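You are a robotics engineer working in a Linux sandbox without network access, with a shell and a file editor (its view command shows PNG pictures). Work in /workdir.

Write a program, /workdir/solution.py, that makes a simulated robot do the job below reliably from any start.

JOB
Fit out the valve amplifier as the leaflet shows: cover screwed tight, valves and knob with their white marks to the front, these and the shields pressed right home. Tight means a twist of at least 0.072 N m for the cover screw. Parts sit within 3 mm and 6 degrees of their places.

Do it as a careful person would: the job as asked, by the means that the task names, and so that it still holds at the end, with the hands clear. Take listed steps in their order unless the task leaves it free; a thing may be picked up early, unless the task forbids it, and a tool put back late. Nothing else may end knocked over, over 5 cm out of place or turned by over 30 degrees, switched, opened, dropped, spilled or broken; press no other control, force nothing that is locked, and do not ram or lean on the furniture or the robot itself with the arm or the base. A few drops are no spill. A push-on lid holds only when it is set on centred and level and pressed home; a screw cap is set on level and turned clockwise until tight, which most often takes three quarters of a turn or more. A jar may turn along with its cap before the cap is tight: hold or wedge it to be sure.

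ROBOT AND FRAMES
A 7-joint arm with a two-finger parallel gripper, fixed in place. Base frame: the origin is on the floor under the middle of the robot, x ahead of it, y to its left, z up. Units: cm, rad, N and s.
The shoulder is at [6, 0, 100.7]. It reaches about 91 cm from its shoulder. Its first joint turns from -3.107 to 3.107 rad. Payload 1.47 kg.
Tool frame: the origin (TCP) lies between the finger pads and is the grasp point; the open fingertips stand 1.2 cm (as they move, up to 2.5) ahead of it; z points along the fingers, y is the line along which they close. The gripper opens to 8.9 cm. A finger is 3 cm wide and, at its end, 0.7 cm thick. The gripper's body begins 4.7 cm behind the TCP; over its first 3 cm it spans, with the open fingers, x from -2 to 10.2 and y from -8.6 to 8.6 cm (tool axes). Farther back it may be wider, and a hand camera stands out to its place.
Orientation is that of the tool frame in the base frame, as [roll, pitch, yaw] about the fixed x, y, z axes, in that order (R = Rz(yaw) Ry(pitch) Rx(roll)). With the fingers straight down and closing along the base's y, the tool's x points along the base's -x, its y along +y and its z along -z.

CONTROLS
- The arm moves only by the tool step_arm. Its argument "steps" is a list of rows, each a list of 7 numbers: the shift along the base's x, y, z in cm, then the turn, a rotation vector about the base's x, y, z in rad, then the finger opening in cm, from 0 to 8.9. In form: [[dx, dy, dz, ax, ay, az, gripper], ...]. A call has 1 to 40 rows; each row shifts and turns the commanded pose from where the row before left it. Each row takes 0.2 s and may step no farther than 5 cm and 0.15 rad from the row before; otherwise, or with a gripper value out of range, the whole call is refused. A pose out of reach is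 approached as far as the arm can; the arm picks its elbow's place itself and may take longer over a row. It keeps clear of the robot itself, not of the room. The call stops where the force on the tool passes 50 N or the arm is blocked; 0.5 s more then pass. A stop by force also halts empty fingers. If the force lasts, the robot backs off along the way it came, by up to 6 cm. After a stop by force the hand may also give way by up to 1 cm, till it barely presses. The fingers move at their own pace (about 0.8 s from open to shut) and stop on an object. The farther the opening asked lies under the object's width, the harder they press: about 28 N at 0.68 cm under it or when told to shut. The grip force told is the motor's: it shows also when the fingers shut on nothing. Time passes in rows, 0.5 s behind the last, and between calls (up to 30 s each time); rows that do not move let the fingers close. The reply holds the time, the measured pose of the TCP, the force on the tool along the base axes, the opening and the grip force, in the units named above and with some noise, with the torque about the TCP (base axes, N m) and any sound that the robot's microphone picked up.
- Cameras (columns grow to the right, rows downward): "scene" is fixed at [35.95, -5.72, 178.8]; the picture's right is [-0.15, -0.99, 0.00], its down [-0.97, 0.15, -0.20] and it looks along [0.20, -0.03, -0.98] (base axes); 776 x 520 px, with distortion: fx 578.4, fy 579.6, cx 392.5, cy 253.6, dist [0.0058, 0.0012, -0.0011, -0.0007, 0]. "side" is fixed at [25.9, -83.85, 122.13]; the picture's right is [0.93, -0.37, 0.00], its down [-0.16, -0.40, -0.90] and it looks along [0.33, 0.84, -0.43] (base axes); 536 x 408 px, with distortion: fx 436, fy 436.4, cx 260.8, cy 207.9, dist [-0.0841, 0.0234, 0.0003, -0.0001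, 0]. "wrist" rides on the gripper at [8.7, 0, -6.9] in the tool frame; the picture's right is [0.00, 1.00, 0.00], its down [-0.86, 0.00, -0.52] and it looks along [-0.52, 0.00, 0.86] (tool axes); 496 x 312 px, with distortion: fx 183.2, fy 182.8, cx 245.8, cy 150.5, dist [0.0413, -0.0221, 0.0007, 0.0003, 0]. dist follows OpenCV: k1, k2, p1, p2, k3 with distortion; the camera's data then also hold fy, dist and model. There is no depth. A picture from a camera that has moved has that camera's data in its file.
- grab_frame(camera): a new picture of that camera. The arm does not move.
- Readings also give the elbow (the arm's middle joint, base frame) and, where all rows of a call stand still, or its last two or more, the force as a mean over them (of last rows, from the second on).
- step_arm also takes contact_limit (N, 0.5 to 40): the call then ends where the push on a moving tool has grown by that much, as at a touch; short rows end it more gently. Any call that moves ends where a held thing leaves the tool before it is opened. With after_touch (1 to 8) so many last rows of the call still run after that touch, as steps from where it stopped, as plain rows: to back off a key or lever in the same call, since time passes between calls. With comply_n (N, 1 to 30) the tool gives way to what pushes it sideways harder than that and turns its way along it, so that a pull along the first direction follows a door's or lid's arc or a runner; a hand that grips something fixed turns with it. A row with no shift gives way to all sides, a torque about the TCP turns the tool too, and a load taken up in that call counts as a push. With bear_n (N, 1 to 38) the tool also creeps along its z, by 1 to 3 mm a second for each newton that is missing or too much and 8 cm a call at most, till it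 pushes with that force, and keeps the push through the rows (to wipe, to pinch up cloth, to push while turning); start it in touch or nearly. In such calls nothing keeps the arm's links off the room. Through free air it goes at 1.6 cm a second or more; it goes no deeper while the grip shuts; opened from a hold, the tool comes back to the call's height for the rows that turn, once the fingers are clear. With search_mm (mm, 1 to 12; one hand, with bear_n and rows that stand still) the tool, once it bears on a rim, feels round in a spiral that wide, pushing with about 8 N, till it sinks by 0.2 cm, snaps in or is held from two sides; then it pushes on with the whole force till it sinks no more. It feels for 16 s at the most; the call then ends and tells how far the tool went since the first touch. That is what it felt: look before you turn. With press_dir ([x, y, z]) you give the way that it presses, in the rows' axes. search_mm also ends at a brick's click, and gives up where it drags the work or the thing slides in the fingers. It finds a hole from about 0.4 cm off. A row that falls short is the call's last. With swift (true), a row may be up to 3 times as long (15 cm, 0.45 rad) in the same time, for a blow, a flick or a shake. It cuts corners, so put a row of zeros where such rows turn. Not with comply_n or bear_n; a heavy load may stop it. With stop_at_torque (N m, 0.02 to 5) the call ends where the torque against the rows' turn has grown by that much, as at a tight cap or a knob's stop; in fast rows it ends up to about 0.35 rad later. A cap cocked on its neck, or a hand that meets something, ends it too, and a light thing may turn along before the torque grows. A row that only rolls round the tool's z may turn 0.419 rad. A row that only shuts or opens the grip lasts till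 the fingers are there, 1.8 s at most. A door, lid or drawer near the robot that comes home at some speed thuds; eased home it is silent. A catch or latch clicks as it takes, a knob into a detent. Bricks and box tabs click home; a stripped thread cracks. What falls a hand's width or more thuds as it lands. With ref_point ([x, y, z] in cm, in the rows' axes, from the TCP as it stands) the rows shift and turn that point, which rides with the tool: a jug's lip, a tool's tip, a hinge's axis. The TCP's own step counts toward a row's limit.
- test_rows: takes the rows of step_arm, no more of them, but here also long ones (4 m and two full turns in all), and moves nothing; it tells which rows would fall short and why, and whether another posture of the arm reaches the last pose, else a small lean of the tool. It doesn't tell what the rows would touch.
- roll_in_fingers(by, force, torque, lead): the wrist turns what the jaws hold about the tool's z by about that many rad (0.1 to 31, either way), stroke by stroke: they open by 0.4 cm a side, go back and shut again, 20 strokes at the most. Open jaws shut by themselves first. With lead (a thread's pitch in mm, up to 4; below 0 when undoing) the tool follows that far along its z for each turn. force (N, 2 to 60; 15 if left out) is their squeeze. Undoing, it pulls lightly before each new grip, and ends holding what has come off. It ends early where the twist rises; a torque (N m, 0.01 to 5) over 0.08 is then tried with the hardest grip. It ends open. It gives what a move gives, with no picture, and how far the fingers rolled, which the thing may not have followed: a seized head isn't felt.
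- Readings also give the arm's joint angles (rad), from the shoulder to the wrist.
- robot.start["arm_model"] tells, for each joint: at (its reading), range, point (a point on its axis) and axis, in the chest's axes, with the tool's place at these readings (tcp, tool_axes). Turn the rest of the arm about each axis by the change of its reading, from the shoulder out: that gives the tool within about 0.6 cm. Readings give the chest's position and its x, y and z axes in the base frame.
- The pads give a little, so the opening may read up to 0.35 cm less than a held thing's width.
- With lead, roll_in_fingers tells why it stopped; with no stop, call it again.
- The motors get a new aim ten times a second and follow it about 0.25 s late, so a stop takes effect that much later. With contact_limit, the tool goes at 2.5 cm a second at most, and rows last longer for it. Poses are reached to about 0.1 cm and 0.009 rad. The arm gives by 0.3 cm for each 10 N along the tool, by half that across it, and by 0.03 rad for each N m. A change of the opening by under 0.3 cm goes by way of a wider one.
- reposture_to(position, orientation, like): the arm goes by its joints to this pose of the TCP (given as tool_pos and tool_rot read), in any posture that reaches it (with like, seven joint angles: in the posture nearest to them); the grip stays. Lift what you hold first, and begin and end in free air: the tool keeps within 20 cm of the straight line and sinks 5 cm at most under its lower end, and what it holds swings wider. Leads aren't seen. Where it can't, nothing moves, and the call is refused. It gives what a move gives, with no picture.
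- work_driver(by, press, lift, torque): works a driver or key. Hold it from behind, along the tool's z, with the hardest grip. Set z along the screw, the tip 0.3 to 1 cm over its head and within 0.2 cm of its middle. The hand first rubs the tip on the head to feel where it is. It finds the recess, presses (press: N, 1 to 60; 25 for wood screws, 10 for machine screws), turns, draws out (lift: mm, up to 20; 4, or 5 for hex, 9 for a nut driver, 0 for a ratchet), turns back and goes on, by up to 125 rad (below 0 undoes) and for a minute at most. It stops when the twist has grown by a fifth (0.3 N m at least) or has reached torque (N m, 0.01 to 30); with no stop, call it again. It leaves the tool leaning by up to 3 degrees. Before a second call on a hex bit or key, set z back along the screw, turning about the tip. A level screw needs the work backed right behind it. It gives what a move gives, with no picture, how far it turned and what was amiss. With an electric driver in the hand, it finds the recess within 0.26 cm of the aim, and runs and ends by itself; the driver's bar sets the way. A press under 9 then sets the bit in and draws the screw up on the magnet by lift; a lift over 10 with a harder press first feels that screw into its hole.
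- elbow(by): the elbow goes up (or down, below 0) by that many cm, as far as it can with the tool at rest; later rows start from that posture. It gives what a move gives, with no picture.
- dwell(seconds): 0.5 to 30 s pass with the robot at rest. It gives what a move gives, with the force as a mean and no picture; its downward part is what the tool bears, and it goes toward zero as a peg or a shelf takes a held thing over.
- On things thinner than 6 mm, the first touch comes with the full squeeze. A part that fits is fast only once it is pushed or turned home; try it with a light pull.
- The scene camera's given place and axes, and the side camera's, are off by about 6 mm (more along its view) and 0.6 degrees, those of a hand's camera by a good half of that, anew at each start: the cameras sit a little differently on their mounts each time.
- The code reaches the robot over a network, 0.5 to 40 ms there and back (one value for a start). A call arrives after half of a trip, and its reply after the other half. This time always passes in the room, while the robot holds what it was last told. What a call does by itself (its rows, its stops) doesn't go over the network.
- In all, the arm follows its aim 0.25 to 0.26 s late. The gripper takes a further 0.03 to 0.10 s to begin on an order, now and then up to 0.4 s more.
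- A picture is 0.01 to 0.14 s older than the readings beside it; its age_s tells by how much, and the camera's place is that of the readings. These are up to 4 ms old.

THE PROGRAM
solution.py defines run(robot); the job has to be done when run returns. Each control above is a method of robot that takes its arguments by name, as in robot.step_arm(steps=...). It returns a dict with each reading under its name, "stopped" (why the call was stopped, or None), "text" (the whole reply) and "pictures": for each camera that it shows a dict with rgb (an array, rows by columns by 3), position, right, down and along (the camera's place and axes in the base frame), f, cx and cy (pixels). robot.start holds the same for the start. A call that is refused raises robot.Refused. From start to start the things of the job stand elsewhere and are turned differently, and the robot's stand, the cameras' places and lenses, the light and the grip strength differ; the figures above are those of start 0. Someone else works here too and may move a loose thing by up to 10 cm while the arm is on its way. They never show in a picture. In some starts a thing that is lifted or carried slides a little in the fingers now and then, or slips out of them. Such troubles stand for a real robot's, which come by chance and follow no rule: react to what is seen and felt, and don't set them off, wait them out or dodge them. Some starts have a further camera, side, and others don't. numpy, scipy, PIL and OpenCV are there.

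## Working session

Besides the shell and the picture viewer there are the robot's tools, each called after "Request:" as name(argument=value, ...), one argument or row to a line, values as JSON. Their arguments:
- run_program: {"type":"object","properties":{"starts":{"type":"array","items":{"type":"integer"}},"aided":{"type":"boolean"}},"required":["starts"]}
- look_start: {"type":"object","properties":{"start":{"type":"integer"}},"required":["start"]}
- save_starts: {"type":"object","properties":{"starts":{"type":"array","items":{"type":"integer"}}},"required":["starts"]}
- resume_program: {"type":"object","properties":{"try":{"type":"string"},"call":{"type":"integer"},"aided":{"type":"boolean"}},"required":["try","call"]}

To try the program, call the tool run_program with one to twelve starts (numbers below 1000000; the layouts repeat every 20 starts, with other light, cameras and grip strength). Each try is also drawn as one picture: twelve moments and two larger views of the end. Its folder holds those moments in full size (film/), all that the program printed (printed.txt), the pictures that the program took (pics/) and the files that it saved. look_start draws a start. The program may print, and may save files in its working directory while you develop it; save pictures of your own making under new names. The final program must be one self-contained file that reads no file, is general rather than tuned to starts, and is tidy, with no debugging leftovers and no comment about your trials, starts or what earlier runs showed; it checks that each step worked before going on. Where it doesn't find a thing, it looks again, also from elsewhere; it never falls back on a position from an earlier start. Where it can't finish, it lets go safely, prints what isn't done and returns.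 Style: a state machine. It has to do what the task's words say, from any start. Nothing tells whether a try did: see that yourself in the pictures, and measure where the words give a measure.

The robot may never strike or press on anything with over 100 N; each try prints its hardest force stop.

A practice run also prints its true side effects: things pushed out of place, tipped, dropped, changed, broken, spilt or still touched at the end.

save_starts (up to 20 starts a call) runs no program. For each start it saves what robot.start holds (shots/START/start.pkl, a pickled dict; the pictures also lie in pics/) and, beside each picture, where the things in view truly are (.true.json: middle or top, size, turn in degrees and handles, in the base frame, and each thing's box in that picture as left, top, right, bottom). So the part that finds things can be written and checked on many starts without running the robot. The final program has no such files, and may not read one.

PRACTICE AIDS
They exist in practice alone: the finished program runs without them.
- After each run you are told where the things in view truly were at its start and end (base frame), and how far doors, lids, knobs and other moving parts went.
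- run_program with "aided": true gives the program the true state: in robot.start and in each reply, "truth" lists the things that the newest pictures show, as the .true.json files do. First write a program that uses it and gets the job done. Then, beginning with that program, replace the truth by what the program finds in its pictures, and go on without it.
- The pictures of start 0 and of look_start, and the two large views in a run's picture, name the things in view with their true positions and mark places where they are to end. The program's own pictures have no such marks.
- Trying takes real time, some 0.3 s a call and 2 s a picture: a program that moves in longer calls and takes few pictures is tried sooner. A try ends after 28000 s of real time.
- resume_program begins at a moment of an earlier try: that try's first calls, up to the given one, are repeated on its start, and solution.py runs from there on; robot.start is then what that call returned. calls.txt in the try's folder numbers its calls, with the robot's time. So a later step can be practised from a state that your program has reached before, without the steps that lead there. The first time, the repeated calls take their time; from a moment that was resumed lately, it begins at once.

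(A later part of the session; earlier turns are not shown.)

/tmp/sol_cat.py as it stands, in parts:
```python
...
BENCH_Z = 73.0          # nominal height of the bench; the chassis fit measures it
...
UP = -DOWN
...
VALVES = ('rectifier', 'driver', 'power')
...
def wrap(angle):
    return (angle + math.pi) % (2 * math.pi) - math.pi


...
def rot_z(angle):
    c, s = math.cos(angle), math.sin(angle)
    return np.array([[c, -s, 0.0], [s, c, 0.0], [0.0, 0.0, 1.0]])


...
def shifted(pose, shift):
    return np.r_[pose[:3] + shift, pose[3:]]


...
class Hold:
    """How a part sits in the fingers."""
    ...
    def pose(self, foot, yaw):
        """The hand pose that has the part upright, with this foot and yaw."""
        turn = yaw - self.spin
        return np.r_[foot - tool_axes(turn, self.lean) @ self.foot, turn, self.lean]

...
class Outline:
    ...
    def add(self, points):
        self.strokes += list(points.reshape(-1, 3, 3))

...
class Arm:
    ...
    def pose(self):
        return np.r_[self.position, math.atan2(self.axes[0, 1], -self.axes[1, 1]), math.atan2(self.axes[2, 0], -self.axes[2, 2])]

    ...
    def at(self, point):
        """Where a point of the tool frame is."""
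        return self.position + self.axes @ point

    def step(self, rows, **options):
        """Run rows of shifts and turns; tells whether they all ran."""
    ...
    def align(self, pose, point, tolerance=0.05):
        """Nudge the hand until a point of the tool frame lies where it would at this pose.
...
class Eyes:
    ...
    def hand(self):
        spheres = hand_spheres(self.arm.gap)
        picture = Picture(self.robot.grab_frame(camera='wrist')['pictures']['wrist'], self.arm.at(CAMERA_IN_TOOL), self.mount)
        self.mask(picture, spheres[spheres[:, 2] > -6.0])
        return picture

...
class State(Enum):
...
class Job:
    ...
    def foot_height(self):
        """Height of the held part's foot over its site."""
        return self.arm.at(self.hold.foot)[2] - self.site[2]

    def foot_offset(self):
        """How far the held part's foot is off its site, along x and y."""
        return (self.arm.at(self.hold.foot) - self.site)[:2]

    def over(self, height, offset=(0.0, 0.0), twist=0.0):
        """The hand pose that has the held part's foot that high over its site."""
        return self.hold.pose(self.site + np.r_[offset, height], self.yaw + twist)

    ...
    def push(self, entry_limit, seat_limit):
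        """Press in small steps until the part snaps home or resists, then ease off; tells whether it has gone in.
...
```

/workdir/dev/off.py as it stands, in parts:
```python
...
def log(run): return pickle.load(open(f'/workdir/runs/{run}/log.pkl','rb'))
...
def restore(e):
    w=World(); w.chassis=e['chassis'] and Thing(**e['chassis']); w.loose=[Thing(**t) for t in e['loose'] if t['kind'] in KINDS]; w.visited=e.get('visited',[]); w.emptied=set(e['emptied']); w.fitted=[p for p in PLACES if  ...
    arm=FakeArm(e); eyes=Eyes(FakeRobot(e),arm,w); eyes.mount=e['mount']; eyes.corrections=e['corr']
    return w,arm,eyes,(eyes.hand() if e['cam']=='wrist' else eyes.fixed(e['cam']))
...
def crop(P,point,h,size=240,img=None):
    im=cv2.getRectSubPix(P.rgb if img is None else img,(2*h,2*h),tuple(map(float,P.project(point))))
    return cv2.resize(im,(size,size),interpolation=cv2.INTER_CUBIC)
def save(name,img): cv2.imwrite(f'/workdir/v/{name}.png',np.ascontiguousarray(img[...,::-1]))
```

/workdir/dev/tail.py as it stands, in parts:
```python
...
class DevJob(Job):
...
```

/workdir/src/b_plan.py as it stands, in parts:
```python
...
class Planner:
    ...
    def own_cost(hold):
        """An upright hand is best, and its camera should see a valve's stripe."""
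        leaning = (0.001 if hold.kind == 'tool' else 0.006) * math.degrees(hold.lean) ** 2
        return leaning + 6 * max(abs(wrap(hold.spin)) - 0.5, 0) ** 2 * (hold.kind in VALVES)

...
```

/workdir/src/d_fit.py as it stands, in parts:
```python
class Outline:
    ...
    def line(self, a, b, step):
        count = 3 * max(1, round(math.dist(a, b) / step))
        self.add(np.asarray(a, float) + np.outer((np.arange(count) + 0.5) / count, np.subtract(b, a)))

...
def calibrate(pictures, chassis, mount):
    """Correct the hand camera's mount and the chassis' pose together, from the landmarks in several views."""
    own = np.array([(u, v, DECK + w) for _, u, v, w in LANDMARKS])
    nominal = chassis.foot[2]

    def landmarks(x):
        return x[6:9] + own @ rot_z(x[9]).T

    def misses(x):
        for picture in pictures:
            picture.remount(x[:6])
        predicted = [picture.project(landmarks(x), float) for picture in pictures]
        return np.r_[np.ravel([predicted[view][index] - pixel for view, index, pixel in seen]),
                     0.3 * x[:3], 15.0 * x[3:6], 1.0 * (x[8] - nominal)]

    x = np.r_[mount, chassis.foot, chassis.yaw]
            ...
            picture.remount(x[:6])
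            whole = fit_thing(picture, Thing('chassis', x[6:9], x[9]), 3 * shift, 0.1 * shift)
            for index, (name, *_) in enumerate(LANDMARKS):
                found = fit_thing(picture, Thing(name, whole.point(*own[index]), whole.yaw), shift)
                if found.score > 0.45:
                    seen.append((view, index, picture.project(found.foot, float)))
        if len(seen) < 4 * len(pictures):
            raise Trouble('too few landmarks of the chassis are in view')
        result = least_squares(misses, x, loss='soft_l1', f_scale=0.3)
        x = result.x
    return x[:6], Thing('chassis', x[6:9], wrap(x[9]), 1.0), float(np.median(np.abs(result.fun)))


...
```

```bash
cd /workdir; cat dev/mk.sh; cat dev/tail.py; cat dev/off.py; cat dev/t_tool3.py; cat dev/t_cal.py; cat dev/pk.py; cat dev/tr.sh; cat dev/v_pics.py; cat dev/rs.py
```

```text
#!/bin/bash
# mk.sh final | mk.sh "TIGHTEN=False; ..."
cd /workdir
if [ "$1" = final ]; then cat src/[a-z]_*.py > solution.py
else (cat src/[a-z]_*.py dev/tail.py; echo "$1") > solution.py; fi
python3 -m py_compile solution.py && wc -l solution.py


# ---- development wrapper
import pickle, time, traceback
np.set_printoptions(precision=2, suppress=True, linewidth=220)
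NAMES = {'amplifier chassis': 'chassis', 'transformer cover': 'cover', 'cover screw': 'screw', 'volume knob': 'knob', 'rectifier valve': 'rectifier', 'driver valve': 'driver', 'power valve': 'power', 'valve shield': 'shield', 'valve rack': 'rack', 'cover screw block': 'block', 'blue screwdriver block': 'stand', 'electric cross screwdriver': 'tool'}
PLAIN = ('t', 'tool_pos', 'tool_rot', 'force', 'mean force', 'moment', 'finger_gap', 'gripper_force', 'joint angles', 'elbow', 'chest position', 'chest axes', "joints allow a turn about the tool's z of")
class Spy:
    def __init__(s, robot):
        s.r, s.start, s.Refused, s.log, s.job, s.state, s.truth, s.n = robot, robot.start, robot.Refused, [], None, '', [], 0
    def __getattr__(s, name):
        def call(**kw):
            d = getattr(s.r, name)(**kw); s.n += 1; j = s.job
            if name == 'grab_frame':
                s.truth = d.get('truth', [])
                s.log.append(dict(n=s.n, state=s.state, step=(j.action, j.place.name) if j.steps else None, nsteps=len(j.steps), cam=kw['camera'], pic=d['pictures'][kw['camera']], truth=s.truth,
                                  reply={k: v for k, v in j.arm.reply.items() if k not in ('pictures', 'truth', 'arm_model')}, mount=j.eyes.mount.copy(), holding=j.holding, yaw=j.yaw, opening=j.arm.opening, snapped=j.arm.snapped,
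                                  hold=j.hold and vars(j.hold).copy(), part=j.part and vars(j.part).copy(), chassis=j.world.chassis and vars(j.world.chassis).copy(), bias=j.bias and [vars(b).copy() for b in j.bias], visited=list(j.world.visited),
                                  loose=[vars(t).copy() for t in j.world.loose], emptied=set(j.world.emptied), fitted=[p.name for p in j.world.fitted], corr=dict(j.eyes.corrections)))
            else:
                extra = [l for l in d['text'].split('\n') if l.split(':')[0] not in PLAIN and 'so far' not in l]
                feel = s.state in ('feel_in', 'press_in', 'press_top', 'drive', 'put_back', 'set_down', 'turn_knob') and j.steps and ('contact_limit' in kw or 'bear_n' in kw or 'mean force' in d and len(kw['steps']) == 3)
                if feel:
                    print(f"      #{s.n} foot", np.array(d['tool_pos']) + Rotation.from_euler('xyz', d['tool_rot']).apply(j.hold.foot) - j.site, 'bear' if 'bear_n' in kw else 'line' if 'contact_limit' in kw else 'nudge', d.get('mean force', d['force']), f"Mz={d['moment'][2]} gap={d['finger_gap']}", [e[:40] for e in extra] or '')
                elif extra or VERBOSE:
                    print(f"      #{s.n} {name} { {k: v for k, v in kw.items() if k not in ('steps', 'press_dir', 'like', 'position', 'orientation')} } t={d['t']} p={d['tool_pos']} F={d.get('mean force', d['force'])} gap={d['finger_gap']} gf={d['gripper_force']}", [e[:90] for e in extra])
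            return d
        return call
    def true(s, kind, near):
        best = None
        for x in s.truth:
            if NAMES.get(x['name']) == kind:
                h = {'chassis': 11.0, 'tool': 30.6}.get(kind, KINDS[kind].height)
                t = Thing(kind, np.array([*x['centre'][:2], x['centre'][2] - h / 2]), wrap(math.radians(x['yaw'] + {'chassis': 90, 'knob': -90}.get(kind, 0))), x['tilt'])
                if best is None or math.dist(t.foot, near) < math.dist(best.foot, near): best = t
        return best
    def cmp(s, tag, t):
        g = s.true(t.kind, t.foot)
        e = wrap(t.yaw - g.yaw) if g else 0
        if t.kind in ('cover', 'block', 'stand'): e = wrap(2 * e) / 2
        if t.kind == 'tool': e = wrap(4 * e) / 4
        if t.kind in ('screw', 'shield'): e = 0
        print(f'   {tag} {t.kind} {t.foot} s={t.score:.2f}', f'err {t.foot - g.foot} yaw {math.degrees(e):.1f} tilt {g.score}' if g else 'no truth')
class DevJob(Job):
    pass
def traced(name):
    def state(self):
        spy = self.robot; spy.state = name; t0 = time.process_time()
        if name != 'next': print(f"#{spy.n} t={self.arm.reply['t']} {name} {self.place.name if self.steps else ''}")
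        place = self.place if self.steps else None
        out = getattr(Job, name)(self)
        if name == 'calibrate': print('   mount', np.round(self.eyes.mount, 3).tolist()); spy.cmp('', self.world.chassis)
        if name in ('survey', 'calibrate', 'sweep'): print('   ', [(t.kind, np.round(t.foot[:2], 1).tolist(), round(t.score, 2)) for t in self.world.loose])
        if name in ('locate', 'approach'): spy.cmp('', self.part)
        if name in ('locate', 'grasp', 'carry'): print(f'   hold {self.hold.foot} lean {math.degrees(self.hold.lean):.1f} spin {math.degrees(self.hold.spin):.1f}')
        if name == 'carry':
            A = self.arm.axes @ self.hold.axes(); h = {'tool': 30.6}.get(self.hold.kind, KINDS[self.hold.kind].height) / 2
            spy.cmp('in hand', Thing(self.hold.kind, self.arm.at(self.hold.foot) + h * (A[:, 2] - UP), math.atan2(A[1, 0], A[0, 0])))
            spy.cmp('fit', self.eyes.fit_chassis(self.picture, self.world.chassis))
        if name == 'check':
            if PEEK and spy.log[-1]['state'] != 'check': self.eyes.hand()
            if spy.log[-1]['state'] == 'check': spy.cmp('RESULT', self.world.at_home(place))
            if place.kind == 'screw': spy.cmp('RESULT', self.world.at_home(PLACES[0]))
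        return out
    return state
for _s in State:
    if _s is not State.DONE: setattr(DevJob, _s.name.lower(), traced(_s.name.lower()))
VERBOSE = False; ONLY = None; RESUME = None; FIRST = 'NEXT'; PEEK = True; experiment = None
def make_job(robot):
    spy = Spy(robot)
    if not RESUME:
        spy.job = job = DevJob(spy); return spy, job
    import base64, zlib
    st, e = pickle.loads(zlib.decompress(base64.b64decode(RESUME)))
    spy.start = st; spy.job = job = DevJob(spy); spy.n = e['n']
    job.arm.note(robot.start if 'tool_pos' in robot.start else robot.dwell(seconds=0.5)); job.arm.opening = e['opening']; job.arm.snapped = e['snapped']
    w = job.world; w.chassis = Thing(**e['chassis']); w.loose = [Thing(**t) for t in e['loose']]; w.emptied = e['emptied']; w.visited = e['visited']
    w.fitted = [p for p in PLACES if p.name in e['fitted']]; job.eyes.mount = e['mount']; job.eyes.corrections = e['corr']; job.calibrated = True
    job.holding = e['holding']; job.hold = e['hold'] and Hold(**e['hold']); job.part = e['part'] and Thing(**e['part']); job.yaw = e.get('yaw', 0.0)
    job.bias = e['bias'] and [Hold(**b) for b in e['bias']]
    job.steps = job.steps[[(a, p.name) for a, p in job.steps].index(e['step']):]
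    return spy, job
def run(robot):
    import sys
    out = sys.stdout; sys.stdout = open('trace.txt', 'w')
    spy, job = make_job(robot)
    job.steps = [s for s in job.steps if ONLY is None or s[1].kind in ONLY]
    try:
        if experiment: experiment(spy, job)
        else: job.run(State[FIRST]) if RESUME else job.run()
    except Exception: traceback.print_exc(file=sys.stdout)
    sys.stdout.close(); sys.stdout = out
    lines = open('trace.txt').read().splitlines()
    for l in [l for l in lines if l and l[0] not in ' #'][-(40 if experiment else 6):]: print(l[:200 if experiment else 120])
    pickle.dump(dict(log=spy.log, start={k: v for k, v in spy.start.items()}), open('log.pkl', 'wb'))
# offline helpers: all sources in this namespace, logs as pictures
import pickle, sys, glob, os
os.environ['OMP_NUM_THREADS']='1'
_src=''.join(open(p).read() for p in sorted(glob.glob('/workdir/src/[a-z]_*.py'))); open('/tmp/sol_cat.py','w').write(_src)
exec(compile(_src,'/tmp/sol_cat.py','exec'))
np.set_printoptions(precision=2, suppress=True, linewidth=200)
NAMES = {'amplifier chassis': 'chassis', 'transformer cover': 'cover', 'cover screw': 'screw', 'volume knob': 'knob', 'rectifier valve': 'rectifier', 'driver valve': 'driver', 'power valve': 'power', 'valve shield': 'shield', 'valve rack': 'rack', 'cover screw block': 'block', 'blue screwdriver block': 'stand', 'electric cross screwdriver': 'tool'}
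def log(run): return pickle.load(open(f'/workdir/runs/{run}/log.pkl','rb'))
class FakeArm(Arm):
    def __init__(s,e): s.note(e['reply']); s.opening=s.gap
class FakeRobot:
    def __init__(s,e): s.e=e
    def grab_frame(s,camera): return {'pictures':{camera:s.e['pic']}}
def restore(e):
    w=World(); w.chassis=e['chassis'] and Thing(**e['chassis']); w.loose=[Thing(**t) for t in e['loose'] if t['kind'] in KINDS]; w.visited=e.get('visited',[]); w.emptied=set(e['emptied']); w.fitted=[p for p in PLACES if p.name in e['fitted']]
    arm=FakeArm(e); eyes=Eyes(FakeRobot(e),arm,w); eyes.mount=e['mount']; eyes.corrections=e['corr']
    return w,arm,eyes,(eyes.hand() if e['cam']=='wrist' else eyes.fixed(e['cam']))
def trues(e,kind):
    out=[]
    for x in e['truth']:
        if NAMES.get(x['name'])==kind:
            h={'chassis':11.0,'tool':30.6}.get(kind,KINDS[kind].height)
            out.append(Thing(kind,np.array([*x['centre'][:2],x['centre'][2]-h/2]),wrap(math.radians(x['yaw']+{'chassis':90,'knob':-90}.get(kind,0))),x['tilt']))
    return out
def true_near(e,kind,at): return min(trues(e,kind),key=lambda t:math.dist(t.foot,at),default=None)
def crop(P,point,h,size=240,img=None):
    im=cv2.getRectSubPix(P.rgb if img is None else img,(2*h,2*h),tuple(map(float,P.project(point))))
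    return cv2.resize(im,(size,size),interpolation=cv2.INTER_CUBIC)
def save(name,img): cv2.imwrite(f'/workdir/v/{name}.png',np.ascontiguousarray(img[...,::-1]))
exec(open('dev/off.py').read())
LOW=11.5
def fit_screwdriver(picture, foot, axes):
    """axes: x toward the camera, y along the closing direction"""
    height, step = KINDS['tool'].height, 0.03
    top, red = foot + axes[:, 2] * height, np.log(picture.rgb[..., 0].astype(np.float32) + 12.0)
    x, y = np.meshgrid(*[np.arange(-70, 71) * step] * 2)
    cross = ((np.maximum(abs(x), abs(y)) < 0.53) & (np.minimum(abs(x), abs(y)) < 0.12)).astype(np.float32)
    template = cv2.GaussianBlur(cross, (0, 0), 1.3)[45:-45, 45:-45]
    sight, matches = unit(top - picture.place), []
    for depth in np.arange(-1.2, 1.21, 0.1):
        centre = top + depth * sight
        scores = cv2.matchTemplate(picture.sample(red, centre + np.stack([x, y], -1) @ axes[:, :2].T), template, cv2.TM_CCOEFF_NORMED)
        _, score, _, (column, row) = cv2.minMaxLoc(scores)
        matches.append((score, *(centre + axes[:, 0] * (peak(scores, row, column)[0] - 45) * step)))
    matches = np.array(matches); score=matches[:,0].max()
    weights = np.maximum(matches[:, 0] - score + 0.02, 0)
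    top = weights @ matches[:, 1:] / weights.sum()
    rgb = cv2.GaussianBlur(picture.rgb.astype(np.float32), (0, 0), 0.7)
    blue = (rgb[..., 2] - rgb[..., 0]) / (rgb[..., 2] + rgb[..., 0] + 20)
    blue = np.clip(blue - np.median(blue), 0.0, 0.3)
    tilts = np.arange(-0.2, 0.2, 0.002)
    turned = Rotation.from_rotvec(np.outer(-tilts, axes[:, 1])).as_matrix() @ axes
    edge = np.array([(2.08, y, LOW - height) for y in (-1.2, -0.9, -0.6, 0.6, 0.9, 1.2)])
    profile = picture.sample(blue, top + np.einsum('nij,kj->nki', turned, edge)).mean(1)
    drop = profile[:-16] - profile[16:]; weights=np.maximum(drop-0.7*drop.max(),0)
    axes = turned[8 + round(weights @ np.arange(len(drop)) / weights.sum())]
    return top - axes[:, 2] * height, axes, score, drop.max()
def measure(P,arm,hold):
    A=arm.axes@tool_axes(0.0,hold.lean).T
    foot,axes,s,d=fit_screwdriver(P,arm.at(hold.foot),A); up=arm.axes.T@axes[:,2]
    return Hold('tool',arm.axes.T@(foot-arm.position),math.atan2(up[0],-up[2]),hold.spin),(round(s,2),round(float(d),2))
for run in ('033_start3','033_start11','033_start13'):
    D=log(run); first=None
    for e in D['log']:
        if e['part'] and e['part']['kind']=='tool' and e['cam']=='wrist' and (e['holding'] or e['state']=='grasp') and e['n']<260:
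            w,a,eyes,P=restore(e); T=[x for x in e['truth'] if x['name']=='electric cross screwdriver' and math.dist(x['centre'],a.position)<8]
            S=[x for x in e['truth'] if 'shaft' in x['name'] and math.dist(x['centre'],a.position)<18]
            c,sh=(a.axes.T@(np.array(q[0]['centre'])-a.position) for q in (T,S)); tip=sh+unit(sh-c)*4.9
            if first is None: h0=Hold(**e['hold'])
            m,s=measure(P,a,h0)
            if first is None: first=m; print('bias',m.foot-h0.foot,math.degrees(m.lean-h0.lean))
            g=m.moved(first,h0); V=tool_axes(0.0,h0.lean); print(run[4:],e['n'],s,'meas',(V@(g.foot-h0.foot))[[0,2]],round(math.degrees(g.lean-h0.lean),1),'err',(V@(g.foot-tip))[[0,2]])
exec(open('dev/off.py').read())
from multiprocessing import Pool
own = np.array([(u, v, DECK + w) for _, u, v, w in LANDMARKS])
def observe(P,chassis,w=None):
    whole=fit_thing(P,chassis,0.6,0.04); out=[]
    for i,(name,*_) in enumerate(LANDMARKS):
        f=fit_thing(P,Thing(name,whole.point(*own[i]),whole.yaw),0.15)
        if f.score>0.55: out.append((i,P.project(f.foot,float)))
    return out
def solve(obs,x0,wt,wr,wz=1.0):
    def misses(x):
        r=[]
        for P,o in obs:
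            P.remount(x[:6]); pr=P.project(x[6:9]+own@rot_z(x[9]).T,float); r+=[pr[i]-p for i,p in o]
        return np.r_[np.ravel(r),wt*x[:3],wr*x[3:6],wz*(x[8]-73)]
    n=2*sum(len(o) for _,o in obs)
    def loss(z):
        rho=np.array([2*(np.sqrt(1+z)-1),(1+z)**-.5,-.5*(1+z)**-1.5]); rho[0,n:]=z[n:]; rho[1,n:]=1; rho[2,n:]=0; return rho
    R=least_squares(misses,x0,loss=loss,f_scale=0.3); return R.x,np.sqrt(np.mean(R.fun[:n]**2))
def one(run):
    D=log(run); L=[e for e in D['log'] if e['cam']=='wrist']; e1=[e for e in L if e['state']=='locate'][0]
    ch=Thing(**e1['chassis']); true=true_near(L[0],'chassis',ch.foot); x0=np.r_[e1['mount'],ch.foot,ch.yaw]
    obs=[]
    for e in L[:60]:
        if e['state'] not in('calibrate','locate','check','carry') or len(e['fitted'])>3: continue
        e=dict(e,mount=e1['mount']); P=restore(e)[3]; o=observe(P,ch)
        if len(o)>=3: obs.append((P,o))
    out=[]
    for tag,ob,wt,wr in (('all',obs,.3,15),('3 weak',obs[:3],.3,15),('3 mid',obs[:3],1.5,100),('3 strong',obs[:3],3,300)):
        x,rms=solve(ob,x0,wt,wr); out.append(f"{run} {tag:8s} n={len(ob)} t {x[:3]} r {np.degrees(x[3:6])} err {x[6:9]-true.foot} yaw {math.degrees(wrap(x[9]-true.yaw)):.2f} rms {rms:.2f}")
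    return '\n'.join(out)
with Pool(8) as p: print('\n'.join(p.map(one,sys.argv[1:])))
# pk.py RUN... : one line per peck of press_in / press_top
import sys,re
for run in sys.argv[1:]:
    cur=None; out=''
    def flush():
        global cur,out
        if cur: out+=f" [{cur['x']:+.2f},{cur['y']:+.2f} z{cur['z']:.2f} F{cur['F']:.0f}{' SNAP' if cur['snap'] else ''}]"
        cur=None
    st=''
    for l in open(f'/workdir/runs/{run}/trace.txt'):
        m=re.match(r'#\d+ t=\S+ (\w+) (.*)',l)
        if m:
            flush(); st=m.group(1)
            if out: print('     ',out); out=''
            if st in('press_in','press_top'): print(run[4:],l.split()[0],st,m.group(2),'|',last if st=='press_in' else '')
        elif 'in hand' in l: last=re.sub(' +',' ',l[l.index('err'):].strip())
        elif st in('press_in','press_top'):
            m=re.match(r'\s+#\d+ foot \[(.*?)\] (\w+) \[(.*?)\]',l)
            if m:
                p=[float(v) for v in m.group(1).split()]; F=float(m.group(3).split(',')[2])
                if m.group(2)=='line' and cur and cur['n']: flush()
                if cur is None: cur=dict(x=p[0],y=p[1],z=p[2],F=0,snap=False,n=0)
                if m.group(2)=='line': cur.update(x=p[0],y=p[1])
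                else: cur['n']+=1
                cur['z']=min(cur['z'],p[2]); cur['F']=max(cur['F'],F); cur['snap']|='snap' in l
#!/bin/bash
# tr.sh RUN FROM TO : compact trace lines
sed -n "$2,$3p" /workdir/runs/$1/trace.txt | sed -e "s/ Mz=[-0-9.]* gap=[0-9.]*//; s/\['stopped in row \([0-9]*\): the force.*/STOP/; s/  */ /g; s/\[ /[/g; s/ \]/]/g; s/ foot / /; s/, / /g" | grep -v "fit chassis" | cut -c1-130
# v_pics.py RUN n n n ... : montage of logged pictures
exec(open('dev/off.py').read())
D=log(sys.argv[1]); ims=[]
for n in map(int,sys.argv[2:]):
    e=min(D['log'],key=lambda e:abs(e['n']-n)); im=np.asarray(e['pic']['rgb']).copy(); im=cv2.resize(im,(620,390)); im=(255*(im/255.)**0.75).astype(np.uint8)
    cv2.putText(im,f"{e['n']} {e['state']}",(5,15),0,0.5,(255,255,0),1); ims.append(im)
while len(ims)%2: ims.append(0*ims[0])
save('pics',np.vstack([np.hstack(ims[i:i+2]) for i in range(0,len(ims),2)]))
# rs.py RUN CALL "opts" [experiment.py] : dev build that resumes with the job's state as it was at that picture
import sys, pickle, base64, glob, zlib
run, call, opts = sys.argv[1], int(sys.argv[2]), sys.argv[3]
D = pickle.load(open(f'/workdir/runs/{run}/log.pkl', 'rb'))
e = max((e for e in D['log'] if e['n'] <= call), key=lambda e: e['n'])
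e = {k: v for k, v in e.items() if k not in ('pic', 'truth', 'reply')}
st = dict(D['start']); st.pop('truth', None); st['pictures'] = {c: {k: v for k, v in p.items() if k != 'rgb'} for c, p in st['pictures'].items()}
print(e['n'], e['state'], e['step'])
src = ''.join(open(p).read() for p in sorted(glob.glob('/workdir/src/[a-z]_*.py'))) + open('/workdir/dev/tail.py').read()
src += f"RESUME = {base64.b64encode(zlib.compress(pickle.dumps((st, e))))!r}\n{opts}\n"
if len(sys.argv) > 4: src += open('/workdir/dev/xlib.py').read() + open(sys.argv[4]).read()
compile(src, 'solution.py', 'exec'); open('/workdir/solution.py', 'w').write(src)
```

View /workdir/start0/pics/000_scene.png

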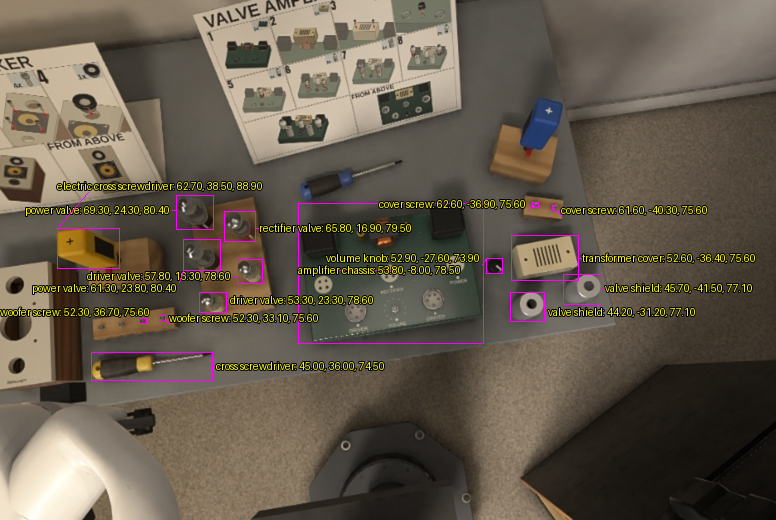

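```bash
cd /workdir; ls runs | tail -20; python3 dev/pk.py 033_start3 033_start11; cat dev/xlib.py
```

```text
025_start4
025_start5
025_start6
025_start7
026_start3
027_start3
028_start3
029_start3
030_start3
031_start3
032_start0
032_start1
032_start2
032_start3
032_start4
032_start5
033_start0
033_start11
033_start13
033_start3
start3 #279 press_in knob | err [0.03 0.04 0.1 ] yaw -1.9 tilt 0
       [+0.06,-0.00 z0.25 F5 SNAP]
start3 #307 press_in rectifier | err [-0.12 -0.09 0.26] yaw 1.6 tilt 0
       [+0.05,+0.07 z-0.22 F9] [-0.26,-0.06 z-1.24 F13 SNAP]
start3 #372 press_in right driver valve | err [ 0.2 0.11 -0.06] yaw 2.1 tilt 2
       [+0.04,-0.03 z-0.37 F9] [-0.03,-0.09 z-0.34 F9] [+0.27,+0.02 z-0.45 F9] [-0.01,-0.09 z-0.14 F10] [+0.09,-0.09 z-0.17 F9] [+0.02,-0.16 z-0.14 F11] [+0.02,+0.19 z-0.16 F10] [-0.39,-0.10 z-0.13 F10] [+0.34,+0.26 z-0.13 F9]
start3 #492 press_in right driver valve | err [ 0.27 0.14 -0.12] yaw 1.0 tilt 2
       [+0.16,+0.00 z-0.35 F11] [-0.15,-0.05 z-0.92 F17]
start3 #536 press_top right driver valve | 
       [+0.03,+0.15 z-1.61 F27 SNAP]
start3 #586 press_in left driver valve | err [ 0.18 -0.03 0.08] yaw -1.6 tilt 0
       [-0.02,-0.04 z-0.17 F10] [-0.06,+0.12 z-1.11 F17]
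start3 #630 press_top left driver valve | 
       [+0.00,-0.02 z-1.58 F22 SNAP]
start3 #675 press_in right shield | err [-0.05 0.06 0.14] yaw 0.0 tilt 0
       [+0.04,-0.03 z0.05 F0 SNAP]
start3 #697 press_in left shield | err [-0.05 -0.03 0.11] yaw 0.0 tilt 0
       [-0.12,-0.05 z0.05 F0 SNAP]
start3 #719 press_in right power valve | err [ 0.13 -0.02 0.02] yaw 0.8 tilt 0
       [+0.04,-0.12 z-0.06 F9] [-0.17,-0.09 z-0.05 F10] [+0.28,+0.03 z-1.51 F14 SNAP]
start3 #786 press_in left power valve | err [ 0.03 0.05 -0. ] yaw 4.1 tilt 1
       [-0.03,-0.07 z-0.19 F10] [-0.19,-0.21 z-0.05 F9] [+0.24,+0.14 z-0.05 F10] [-0.05,-0.02 z-1.16 F16]
start3 #859 press_top left power valve | 
       [+0.13,+0.08 z-1.48 F12 SNAP]
start11 #220 press_in knob | err [0.09 0.03 0.22] yaw -1.8 tilt 0
       [+0.13,-0.03 z0.31 F4 SNAP]
start11 #250 press_in rectifier | err [0.32 0.09 0.4 ] yaw 2.1 tilt 1
       [+0.07,-0.14 z0.02 F10] [+0.23,+0.06 z0.02 F10] [-0.14,-0.00 z0.22 F9] [+0.10,-0.03 z-1.16 F15 SNAP]
start11 #334 press_in right driver valve | err [-0.08 0.04 0.25] yaw 0.6 tilt 0
       [+0.06,+0.06 z0.00 F10] [+0.28,+0.04 z0.00 F9] [-0.23,-0.01 z-0.22 F10] [-0.01,+0.05 z-0.04 F10] [+0.01,+0.01 z-0.02 F10] [+0.01,+0.10 z-0.02 F9] [+0.01,-0.18 z-0.01 F9] [+0.48,+0.01 z0.01 F9] [-0.18,+0.01 z-0.31 F9]
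start11 #443 press_in right driver valve | err [-0.1 0.02 0.14] yaw 0.2 tilt 1
       [+0.07,-0.04 z-0.03 F10] [+0.28,+0.01 z-0.04 F10] [-0.23,-0.01 z-0.30 F10] [-0.05,-0.09 z-0.91 F17]
start11 #516 press_top right driver valve | 
       [-0.04,+0.02 z-1.74 F20 SNAP]
start11 #565 press_in left driver valve | err [ 0.02 -0.01 0.24] yaw -0.0 tilt 0
       [+0.19,-0.02 z-0.16 F10] [+0.11,-0.03 z-0.34 F10] [-0.12,-0.04 z-0.37 F10] [+0.01,+0.08 z-0.37 F9] [-0.02,-0.03 z-0.24 F10] [+0.00,-0.01 z-0.95 F16]
start11 #677 press_top left driver valve | 
       [+0.08,-0.05 z-1.64 F12 SNAP]
start11 #714 press_in right shield | err [-0.06 0.01 0.16] yaw 0.0 tilt 1
       [-0.14,-0.06 z0.00 F0 SNAP]
start11 #734 press_in left shield | err [-0.11 -0. 0.14] yaw 0.0 tilt 0
       [+0.12,-0.05 z-0.03 F0 SNAP]
start11 #755 press_in right power valve | err [0.1 0.02 0.21] yaw 0.5 tilt 1
       [+0.07,+0.01 z-0.25 F9] [+0.28,+0.00 z0.00 F10] [-0.03,-0.09 z-1.04 F17]
start11 #811 press_top right power valve | 
       [-0.02,-0.10 z-1.68 F13 SNAP]
start11 #848 press_in left power valve | err [0.17 0.07 0.42] yaw 4.0 tilt 8
       [-0.01,-0.08 z0.29 F9] [+0.20,+0.20 z0.15 F10] [-0.17,-0.06 z0.20 F9] [-0.01,-0.05 z0.18 F11] [-0.05,+0.02 z0.19 F10] [-0.06,+0.15 z0.17 F10] [+0.13,-0.13 z0.18 F10] [+0.37,+0.25 z0.29 F10] [-0.32,-0.06 z0.17 F11]
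start11 #973 press_in left power valve | err [0.17 0.01 0.41] yaw 3.7 tilt 4
       [+0.01,+0.03 z0.29 F10] [+0.14,+0.09 z0.27 F9] [-0.24,-0.05 z0.24 F9] [+0.07,-0.03 z0.24 F10] [+0.00,+0.03 z0.27 F9] [-0.02,+0.07 z0.29 F10] [+0.06,-0.14 z0.28 F11] [+0.39,+0.21 z0.28 F10] [-0.34,-0.16 z0.21 F9]
start11 #1088 press_in left power valve | err [0.55 0.27 0.7 ] yaw 3.1 tilt 7
       [+0.01,-0.05 z0.56 F9] [+0.04,-0.04 z0.56 F9] [-0.21,-0.13 z0.56 F9] [-0.12,-0.09 z0.55 F9] [-0.11,-0.12 z0.55 F11] [+0.03,-0.11 z0.55 F10] [+0.03,-0.25 z0.49 F11] [+0.40,+0.19 z0.47 F9] [+0.23,+0.09 z0.47 F9]
start11 #1182 press_in left power valve | err [0.2 0.05 0.48] yaw 5.4 tilt 6
       [-0.04,-0.07 z0.28 F11] [+0.23,+0.09 z0.30 F9] [-0.14,-0.04 z0.30 F10] [-0.04,+0.02 z0.19 F10] [+0.12,+0.06 z0.19 F10] [-0.05,+0.11 z0.19 F9] [+0.13,-0.22 z0.22 F9] [+0.39,+0.17 z0.18 F9] [-0.31,-0.10 z0.21 F9]
start11 #1306 press_in left power valve | err [-0.06 -0.04 0.11] yaw 4.2 tilt 1
       [+0.02,+0.00 z-0.05 F10] [+0.23,+0.04 z-0.05 F10] [-0.19,-0.11 z-0.04 F9] [+0.08,-0.01 z-0.05 F9] [-0.00,-0.07 z-0.04 F10] [+0.01,+0.12 z-0.04 F11] [+0.03,-0.17 z-0.03 F10] [+0.45,+0.16 z-0.05 F10] [-0.35,-0.18 z-0.06 F11]
start11 #1415 press_in left power valve | err [ 0.01 -0.03 0.18] yaw 3.5 tilt 1
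       [+0.01,+0.00 z-0.06 F11] [+0.21,+0.05 z-0.07 F10] [-0.19,-0.06 z-0.06 F10] [-0.02,-0.06 z-0.05 F10] [+0.03,-0.03 z-0.05 F10] [-0.01,+0.10 z-0.06 F10] [+0.11,-0.13 z-0.06 F10] [+0.37,+0.17 z-0.08 F10] [-0.35,-0.17 z-0.09 F10]
start11 #1531 press_in left power valve | err [ 0.06 -0.04 0.26] yaw 3.4 tilt 3
       [+0.05,+0.03 z0.06 F10] [+0.23,+0.09 z0.04 F10] [-0.16,-0.06 z0.07 F10] [-0.03,+0.01 z0.05 F9] [+0.01,-0.04 z0.04 F10] [-0.10,+0.09 z0.03 F10] [+0.06,-0.12 z0.05 F10] [+0.41,+0.17 z0.05 F10] [-0.29,-0.15 z0.05 F10]
start11 #1642 press_in left power valve | err [0.1 0.02 0.39] yaw 3.2 tilt 2
       [+0.04,+0.02 z0.23 F10] [+0.22,+0.03 z0.22 F9] [-0.13,-0.15 z0.21 F10] [+0.02,+0.02 z0.21 F11] [+0.02,-0.02 z0.21 F10] [-0.07,+0.17 z0.22 F10] [+0.12,-0.17 z0.22 F9] [+0.36,+0.10 z0.20 F9] [-0.36,-0.15 z0.17 F11]


def truths(robot, *names, cam='wrist'):
    T = robot.grab_frame(camera=cam)['truth']
    return [x for x in T if NAMES.get(x['name']) in names]
def show(T):
    return [(x['name'][-6:], x['centre'], x['yaw'], x['tilt']) for x in T]
def say(arm, tag=''):
    d = arm.reply
    extra = [l for l in d['text'].split('\n') if l.split(':')[0] not in ('t', 'tool_pos', 'tool_rot', 'force', 'mean force', 'moment', 'finger_gap', 'gripper_force', 'joint angles', 'elbow', 'chest position', 'chest axes', "joints allow a turn about the tool's z of")]
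    print(tag, f"t={d['t']} p={d['tool_pos']} F={d.get('mean force', d['force'])} gap={d['finger_gap']}", [e[:60] for e in extra])
```

```bash
cd /workdir; cat > dev/v_valve.py <<'EOF'
exec(open('dev/off.py').read())
ims=[]
for run in sys.argv[1:]:
    D=log(run); seen=set()
    for e in D['log']:
        if e['state']=='carry' and e['hold']['kind'] in VALVES and e['step'] not in seen:
            seen.add(e['step'])
            w,a,eyes,P=restore(e); h=Hold(**e['hold']); im=crop(P,a.at(h.foot),48,300); im=(255*(im/255.)**0.7).astype(np.uint8)
            cv2.putText(im,f"{run[4:]} {e['n']} {h.kind} l{math.degrees(h.lean):.0f} s{math.degrees(h.spin):.0f}",(3,12),0,0.4,(255,255,0),1); ims.append(im)
while len(ims)%5: ims.append(0*ims[0])
save('valve',np.vstack([np.hstack(ims[i:i+5]) for i in range(0,len(ims),5)]))
EOF
python3 dev/v_valve.py 033_start3 033_start11
```

```text
(no output)
```

View /workdir/v/valve.png

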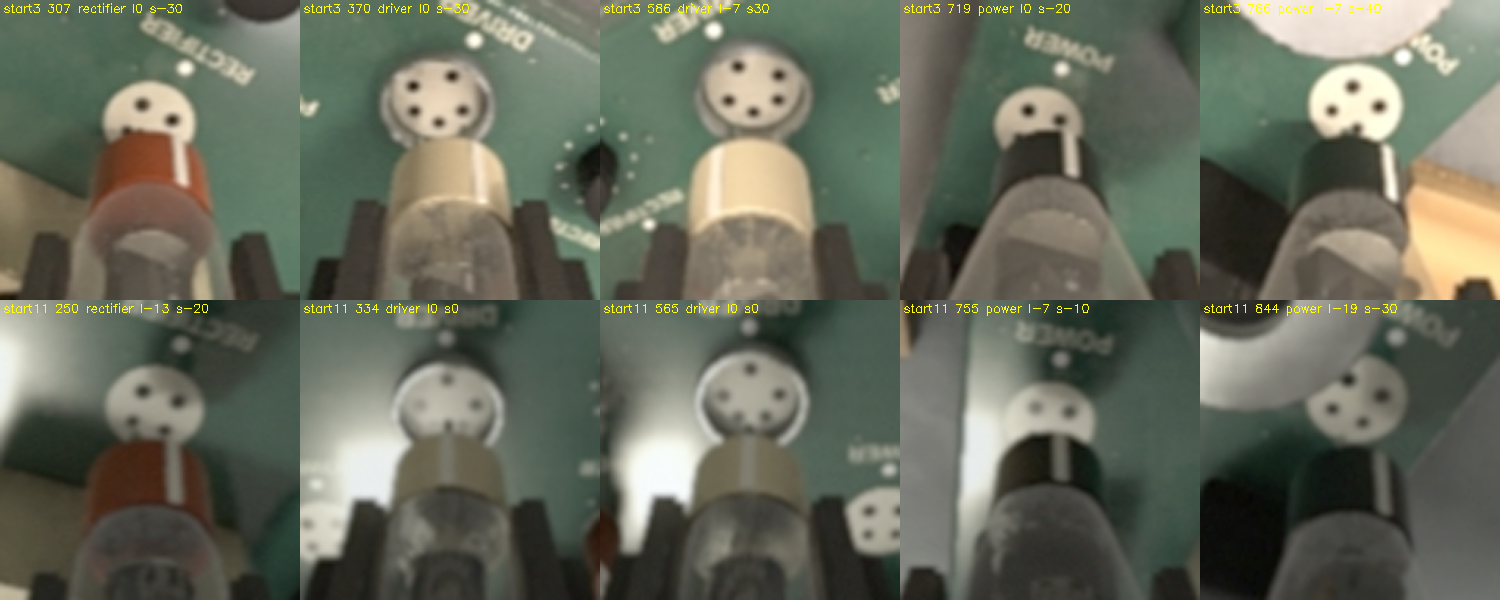

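```bash
cd /workdir; python3 - <<'EOF'
import re
p='src/d_fit.py'; s=open(p).read()
s=s.replace("""        return np.r_[np.ravel([predicted[view][index] - pixel for view, index, pixel in seen]),
                     0.3 * x[:3], 15.0 * x[3:6], 1.0 * (x[8] - nominal)]
""","""        pixels = np.ravel([predicted[view][index] - pixel for view, index, pixel in seen])
        return np.r_[pixels / (1 + (pixels / 0.5) ** 2) ** 0.25, 1.2 * x[:3], 100.0 * x[3:6], 1.5 * (x[8] - BENCH_Z)]
""")
s=s.replace("""    nominal = chassis.foot[2]
""","")
s=s.replace("least_squares(misses, x, loss='soft_l1', f_scale=0.3)","least_squares(misses, x)")
open(p,'w').write(s)
p='src/b_plan.py'; s=open(p).read()
s=s.replace("return leaning + 6 * max(abs(wrap(hold.spin)) - 0.5, 0) ** 2 * (hold.kind in VALVES)","return leaning + (hold.spin ** 2 + 6 * max(abs(hold.spin) - 0.5, 0) ** 2) * (hold.kind in VALVES)")
open(p,'w').write(s)
EOF
cat > dev/x9.py <<'EOF'
ONLY=('rectifier','driver','power'); PEEK=False
STEPS=tuple(s for s in STEPS if s[1].name in ('rectifier','left driver valve','right power valve'))
def probe_press_in(self):
    arm,place,spy=self.arm,self.place,self.robot; spy.state='probe'; print(f"#{spy.n} t={arm.reply['t']} probe {place.name}")
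    R=rot_z(self.yaw-self.hold.spin)[:2,:2]; rec=[]
    def state(): return (R.T@self.foot_offset()), math.degrees(wrap(arm.pose[3]+self.hold.spin-self.yaw))
    def peck(x,y,tw,face,tag):
        off=R@[x,y]; g=self.over(face+0.22,off,math.radians(tw))
        if self.foot_height()<face+0.1: arm.line(shifted(arm.pose,UP*(face+0.25-self.foot_height())),pace=0.3)
        arm.line(g,pace=0.4); arm.align(g,self.hold.foot,0.04)
        o0,t0=state()
        arm.line(self.over(face-0.7,off,math.radians(tw)),pace=0.06,touch=2.5)
        arm.step(np.zeros((3,6))); o,t=state(); F=np.array(arm.reply.get('mean force',arm.reply['force'])); h=self.foot_height()
        print(f"   PK {tag} aim {x:+.2f} {y:+.2f} {tw:+.1f} before {o0[0]:+.2f} {o0[1]:+.2f} {t0:+.1f} at {o[0]:+.2f} {o[1]:+.2f} {t:+.1f} depth {face-h:+.3f} F {np.r_[R.T@F[:2],F[2]]} M {arm.reply['moment']}")
        return face-h
    def pic(face,x=0,y=0,tw=0):
        arm.line(shifted(arm.pose,UP*max(face+0.3-self.foot_height(),0.05)),pace=0.3); g=self.over(face+0.4,R@[x,y],math.radians(tw)); arm.line(g); self.eyes.hand(); print(f'   PIC {spy.n}')
    arm.line(self.over(0.9),pace=0.4,touch=3.0); pic(0.3)
    face=0.3-peck(0,0.5,0,0.3,'face'); print(f'   FACE {face:.3f}')
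    best=[0.,0.,0.]
    for axis,vals in ((0,(0,-.1,.1,-.2,.2,-.3,.3)),(1,(-.08,0,.08,-.16,.16,-.24,.24)),(2,(-6,-4,-2,0,2,4,6)),(0,(-.12,-.06,0,.06,.12))):
        ds=[]
        for v in vals:
            a=list(best); a[axis]+=v; ds.append(peck(*a,face,'xyt'[axis]))
        ds=np.array(ds); w=np.maximum(ds-0.6*ds.max(),0)
        if ds.max()>0.05: best[axis]+=float(w@np.array(vals)/w.sum())
        pic(face,*best)
    print('   BEST',np.round(best,2))
    peck(*best,face,'fin'); spy.state='press_in'
    entered=self.push(13.0,16.0); spy.state='probe'; self.eyes.hand(); print(f'   PIC {spy.n}')
    print(f'{place.name} best {np.round(best,2)} face {face:.2f} entered {entered} snapped {arm.snapped}')
    if not entered: self.steps=[]; self.holding=False; return State.DONE
    return State.RELEASE
DevJob.press_in=probe_press_in
EOF
dev/mk.sh "$(cat dev/x9.py)"
```

```text
1901 solution.py
```

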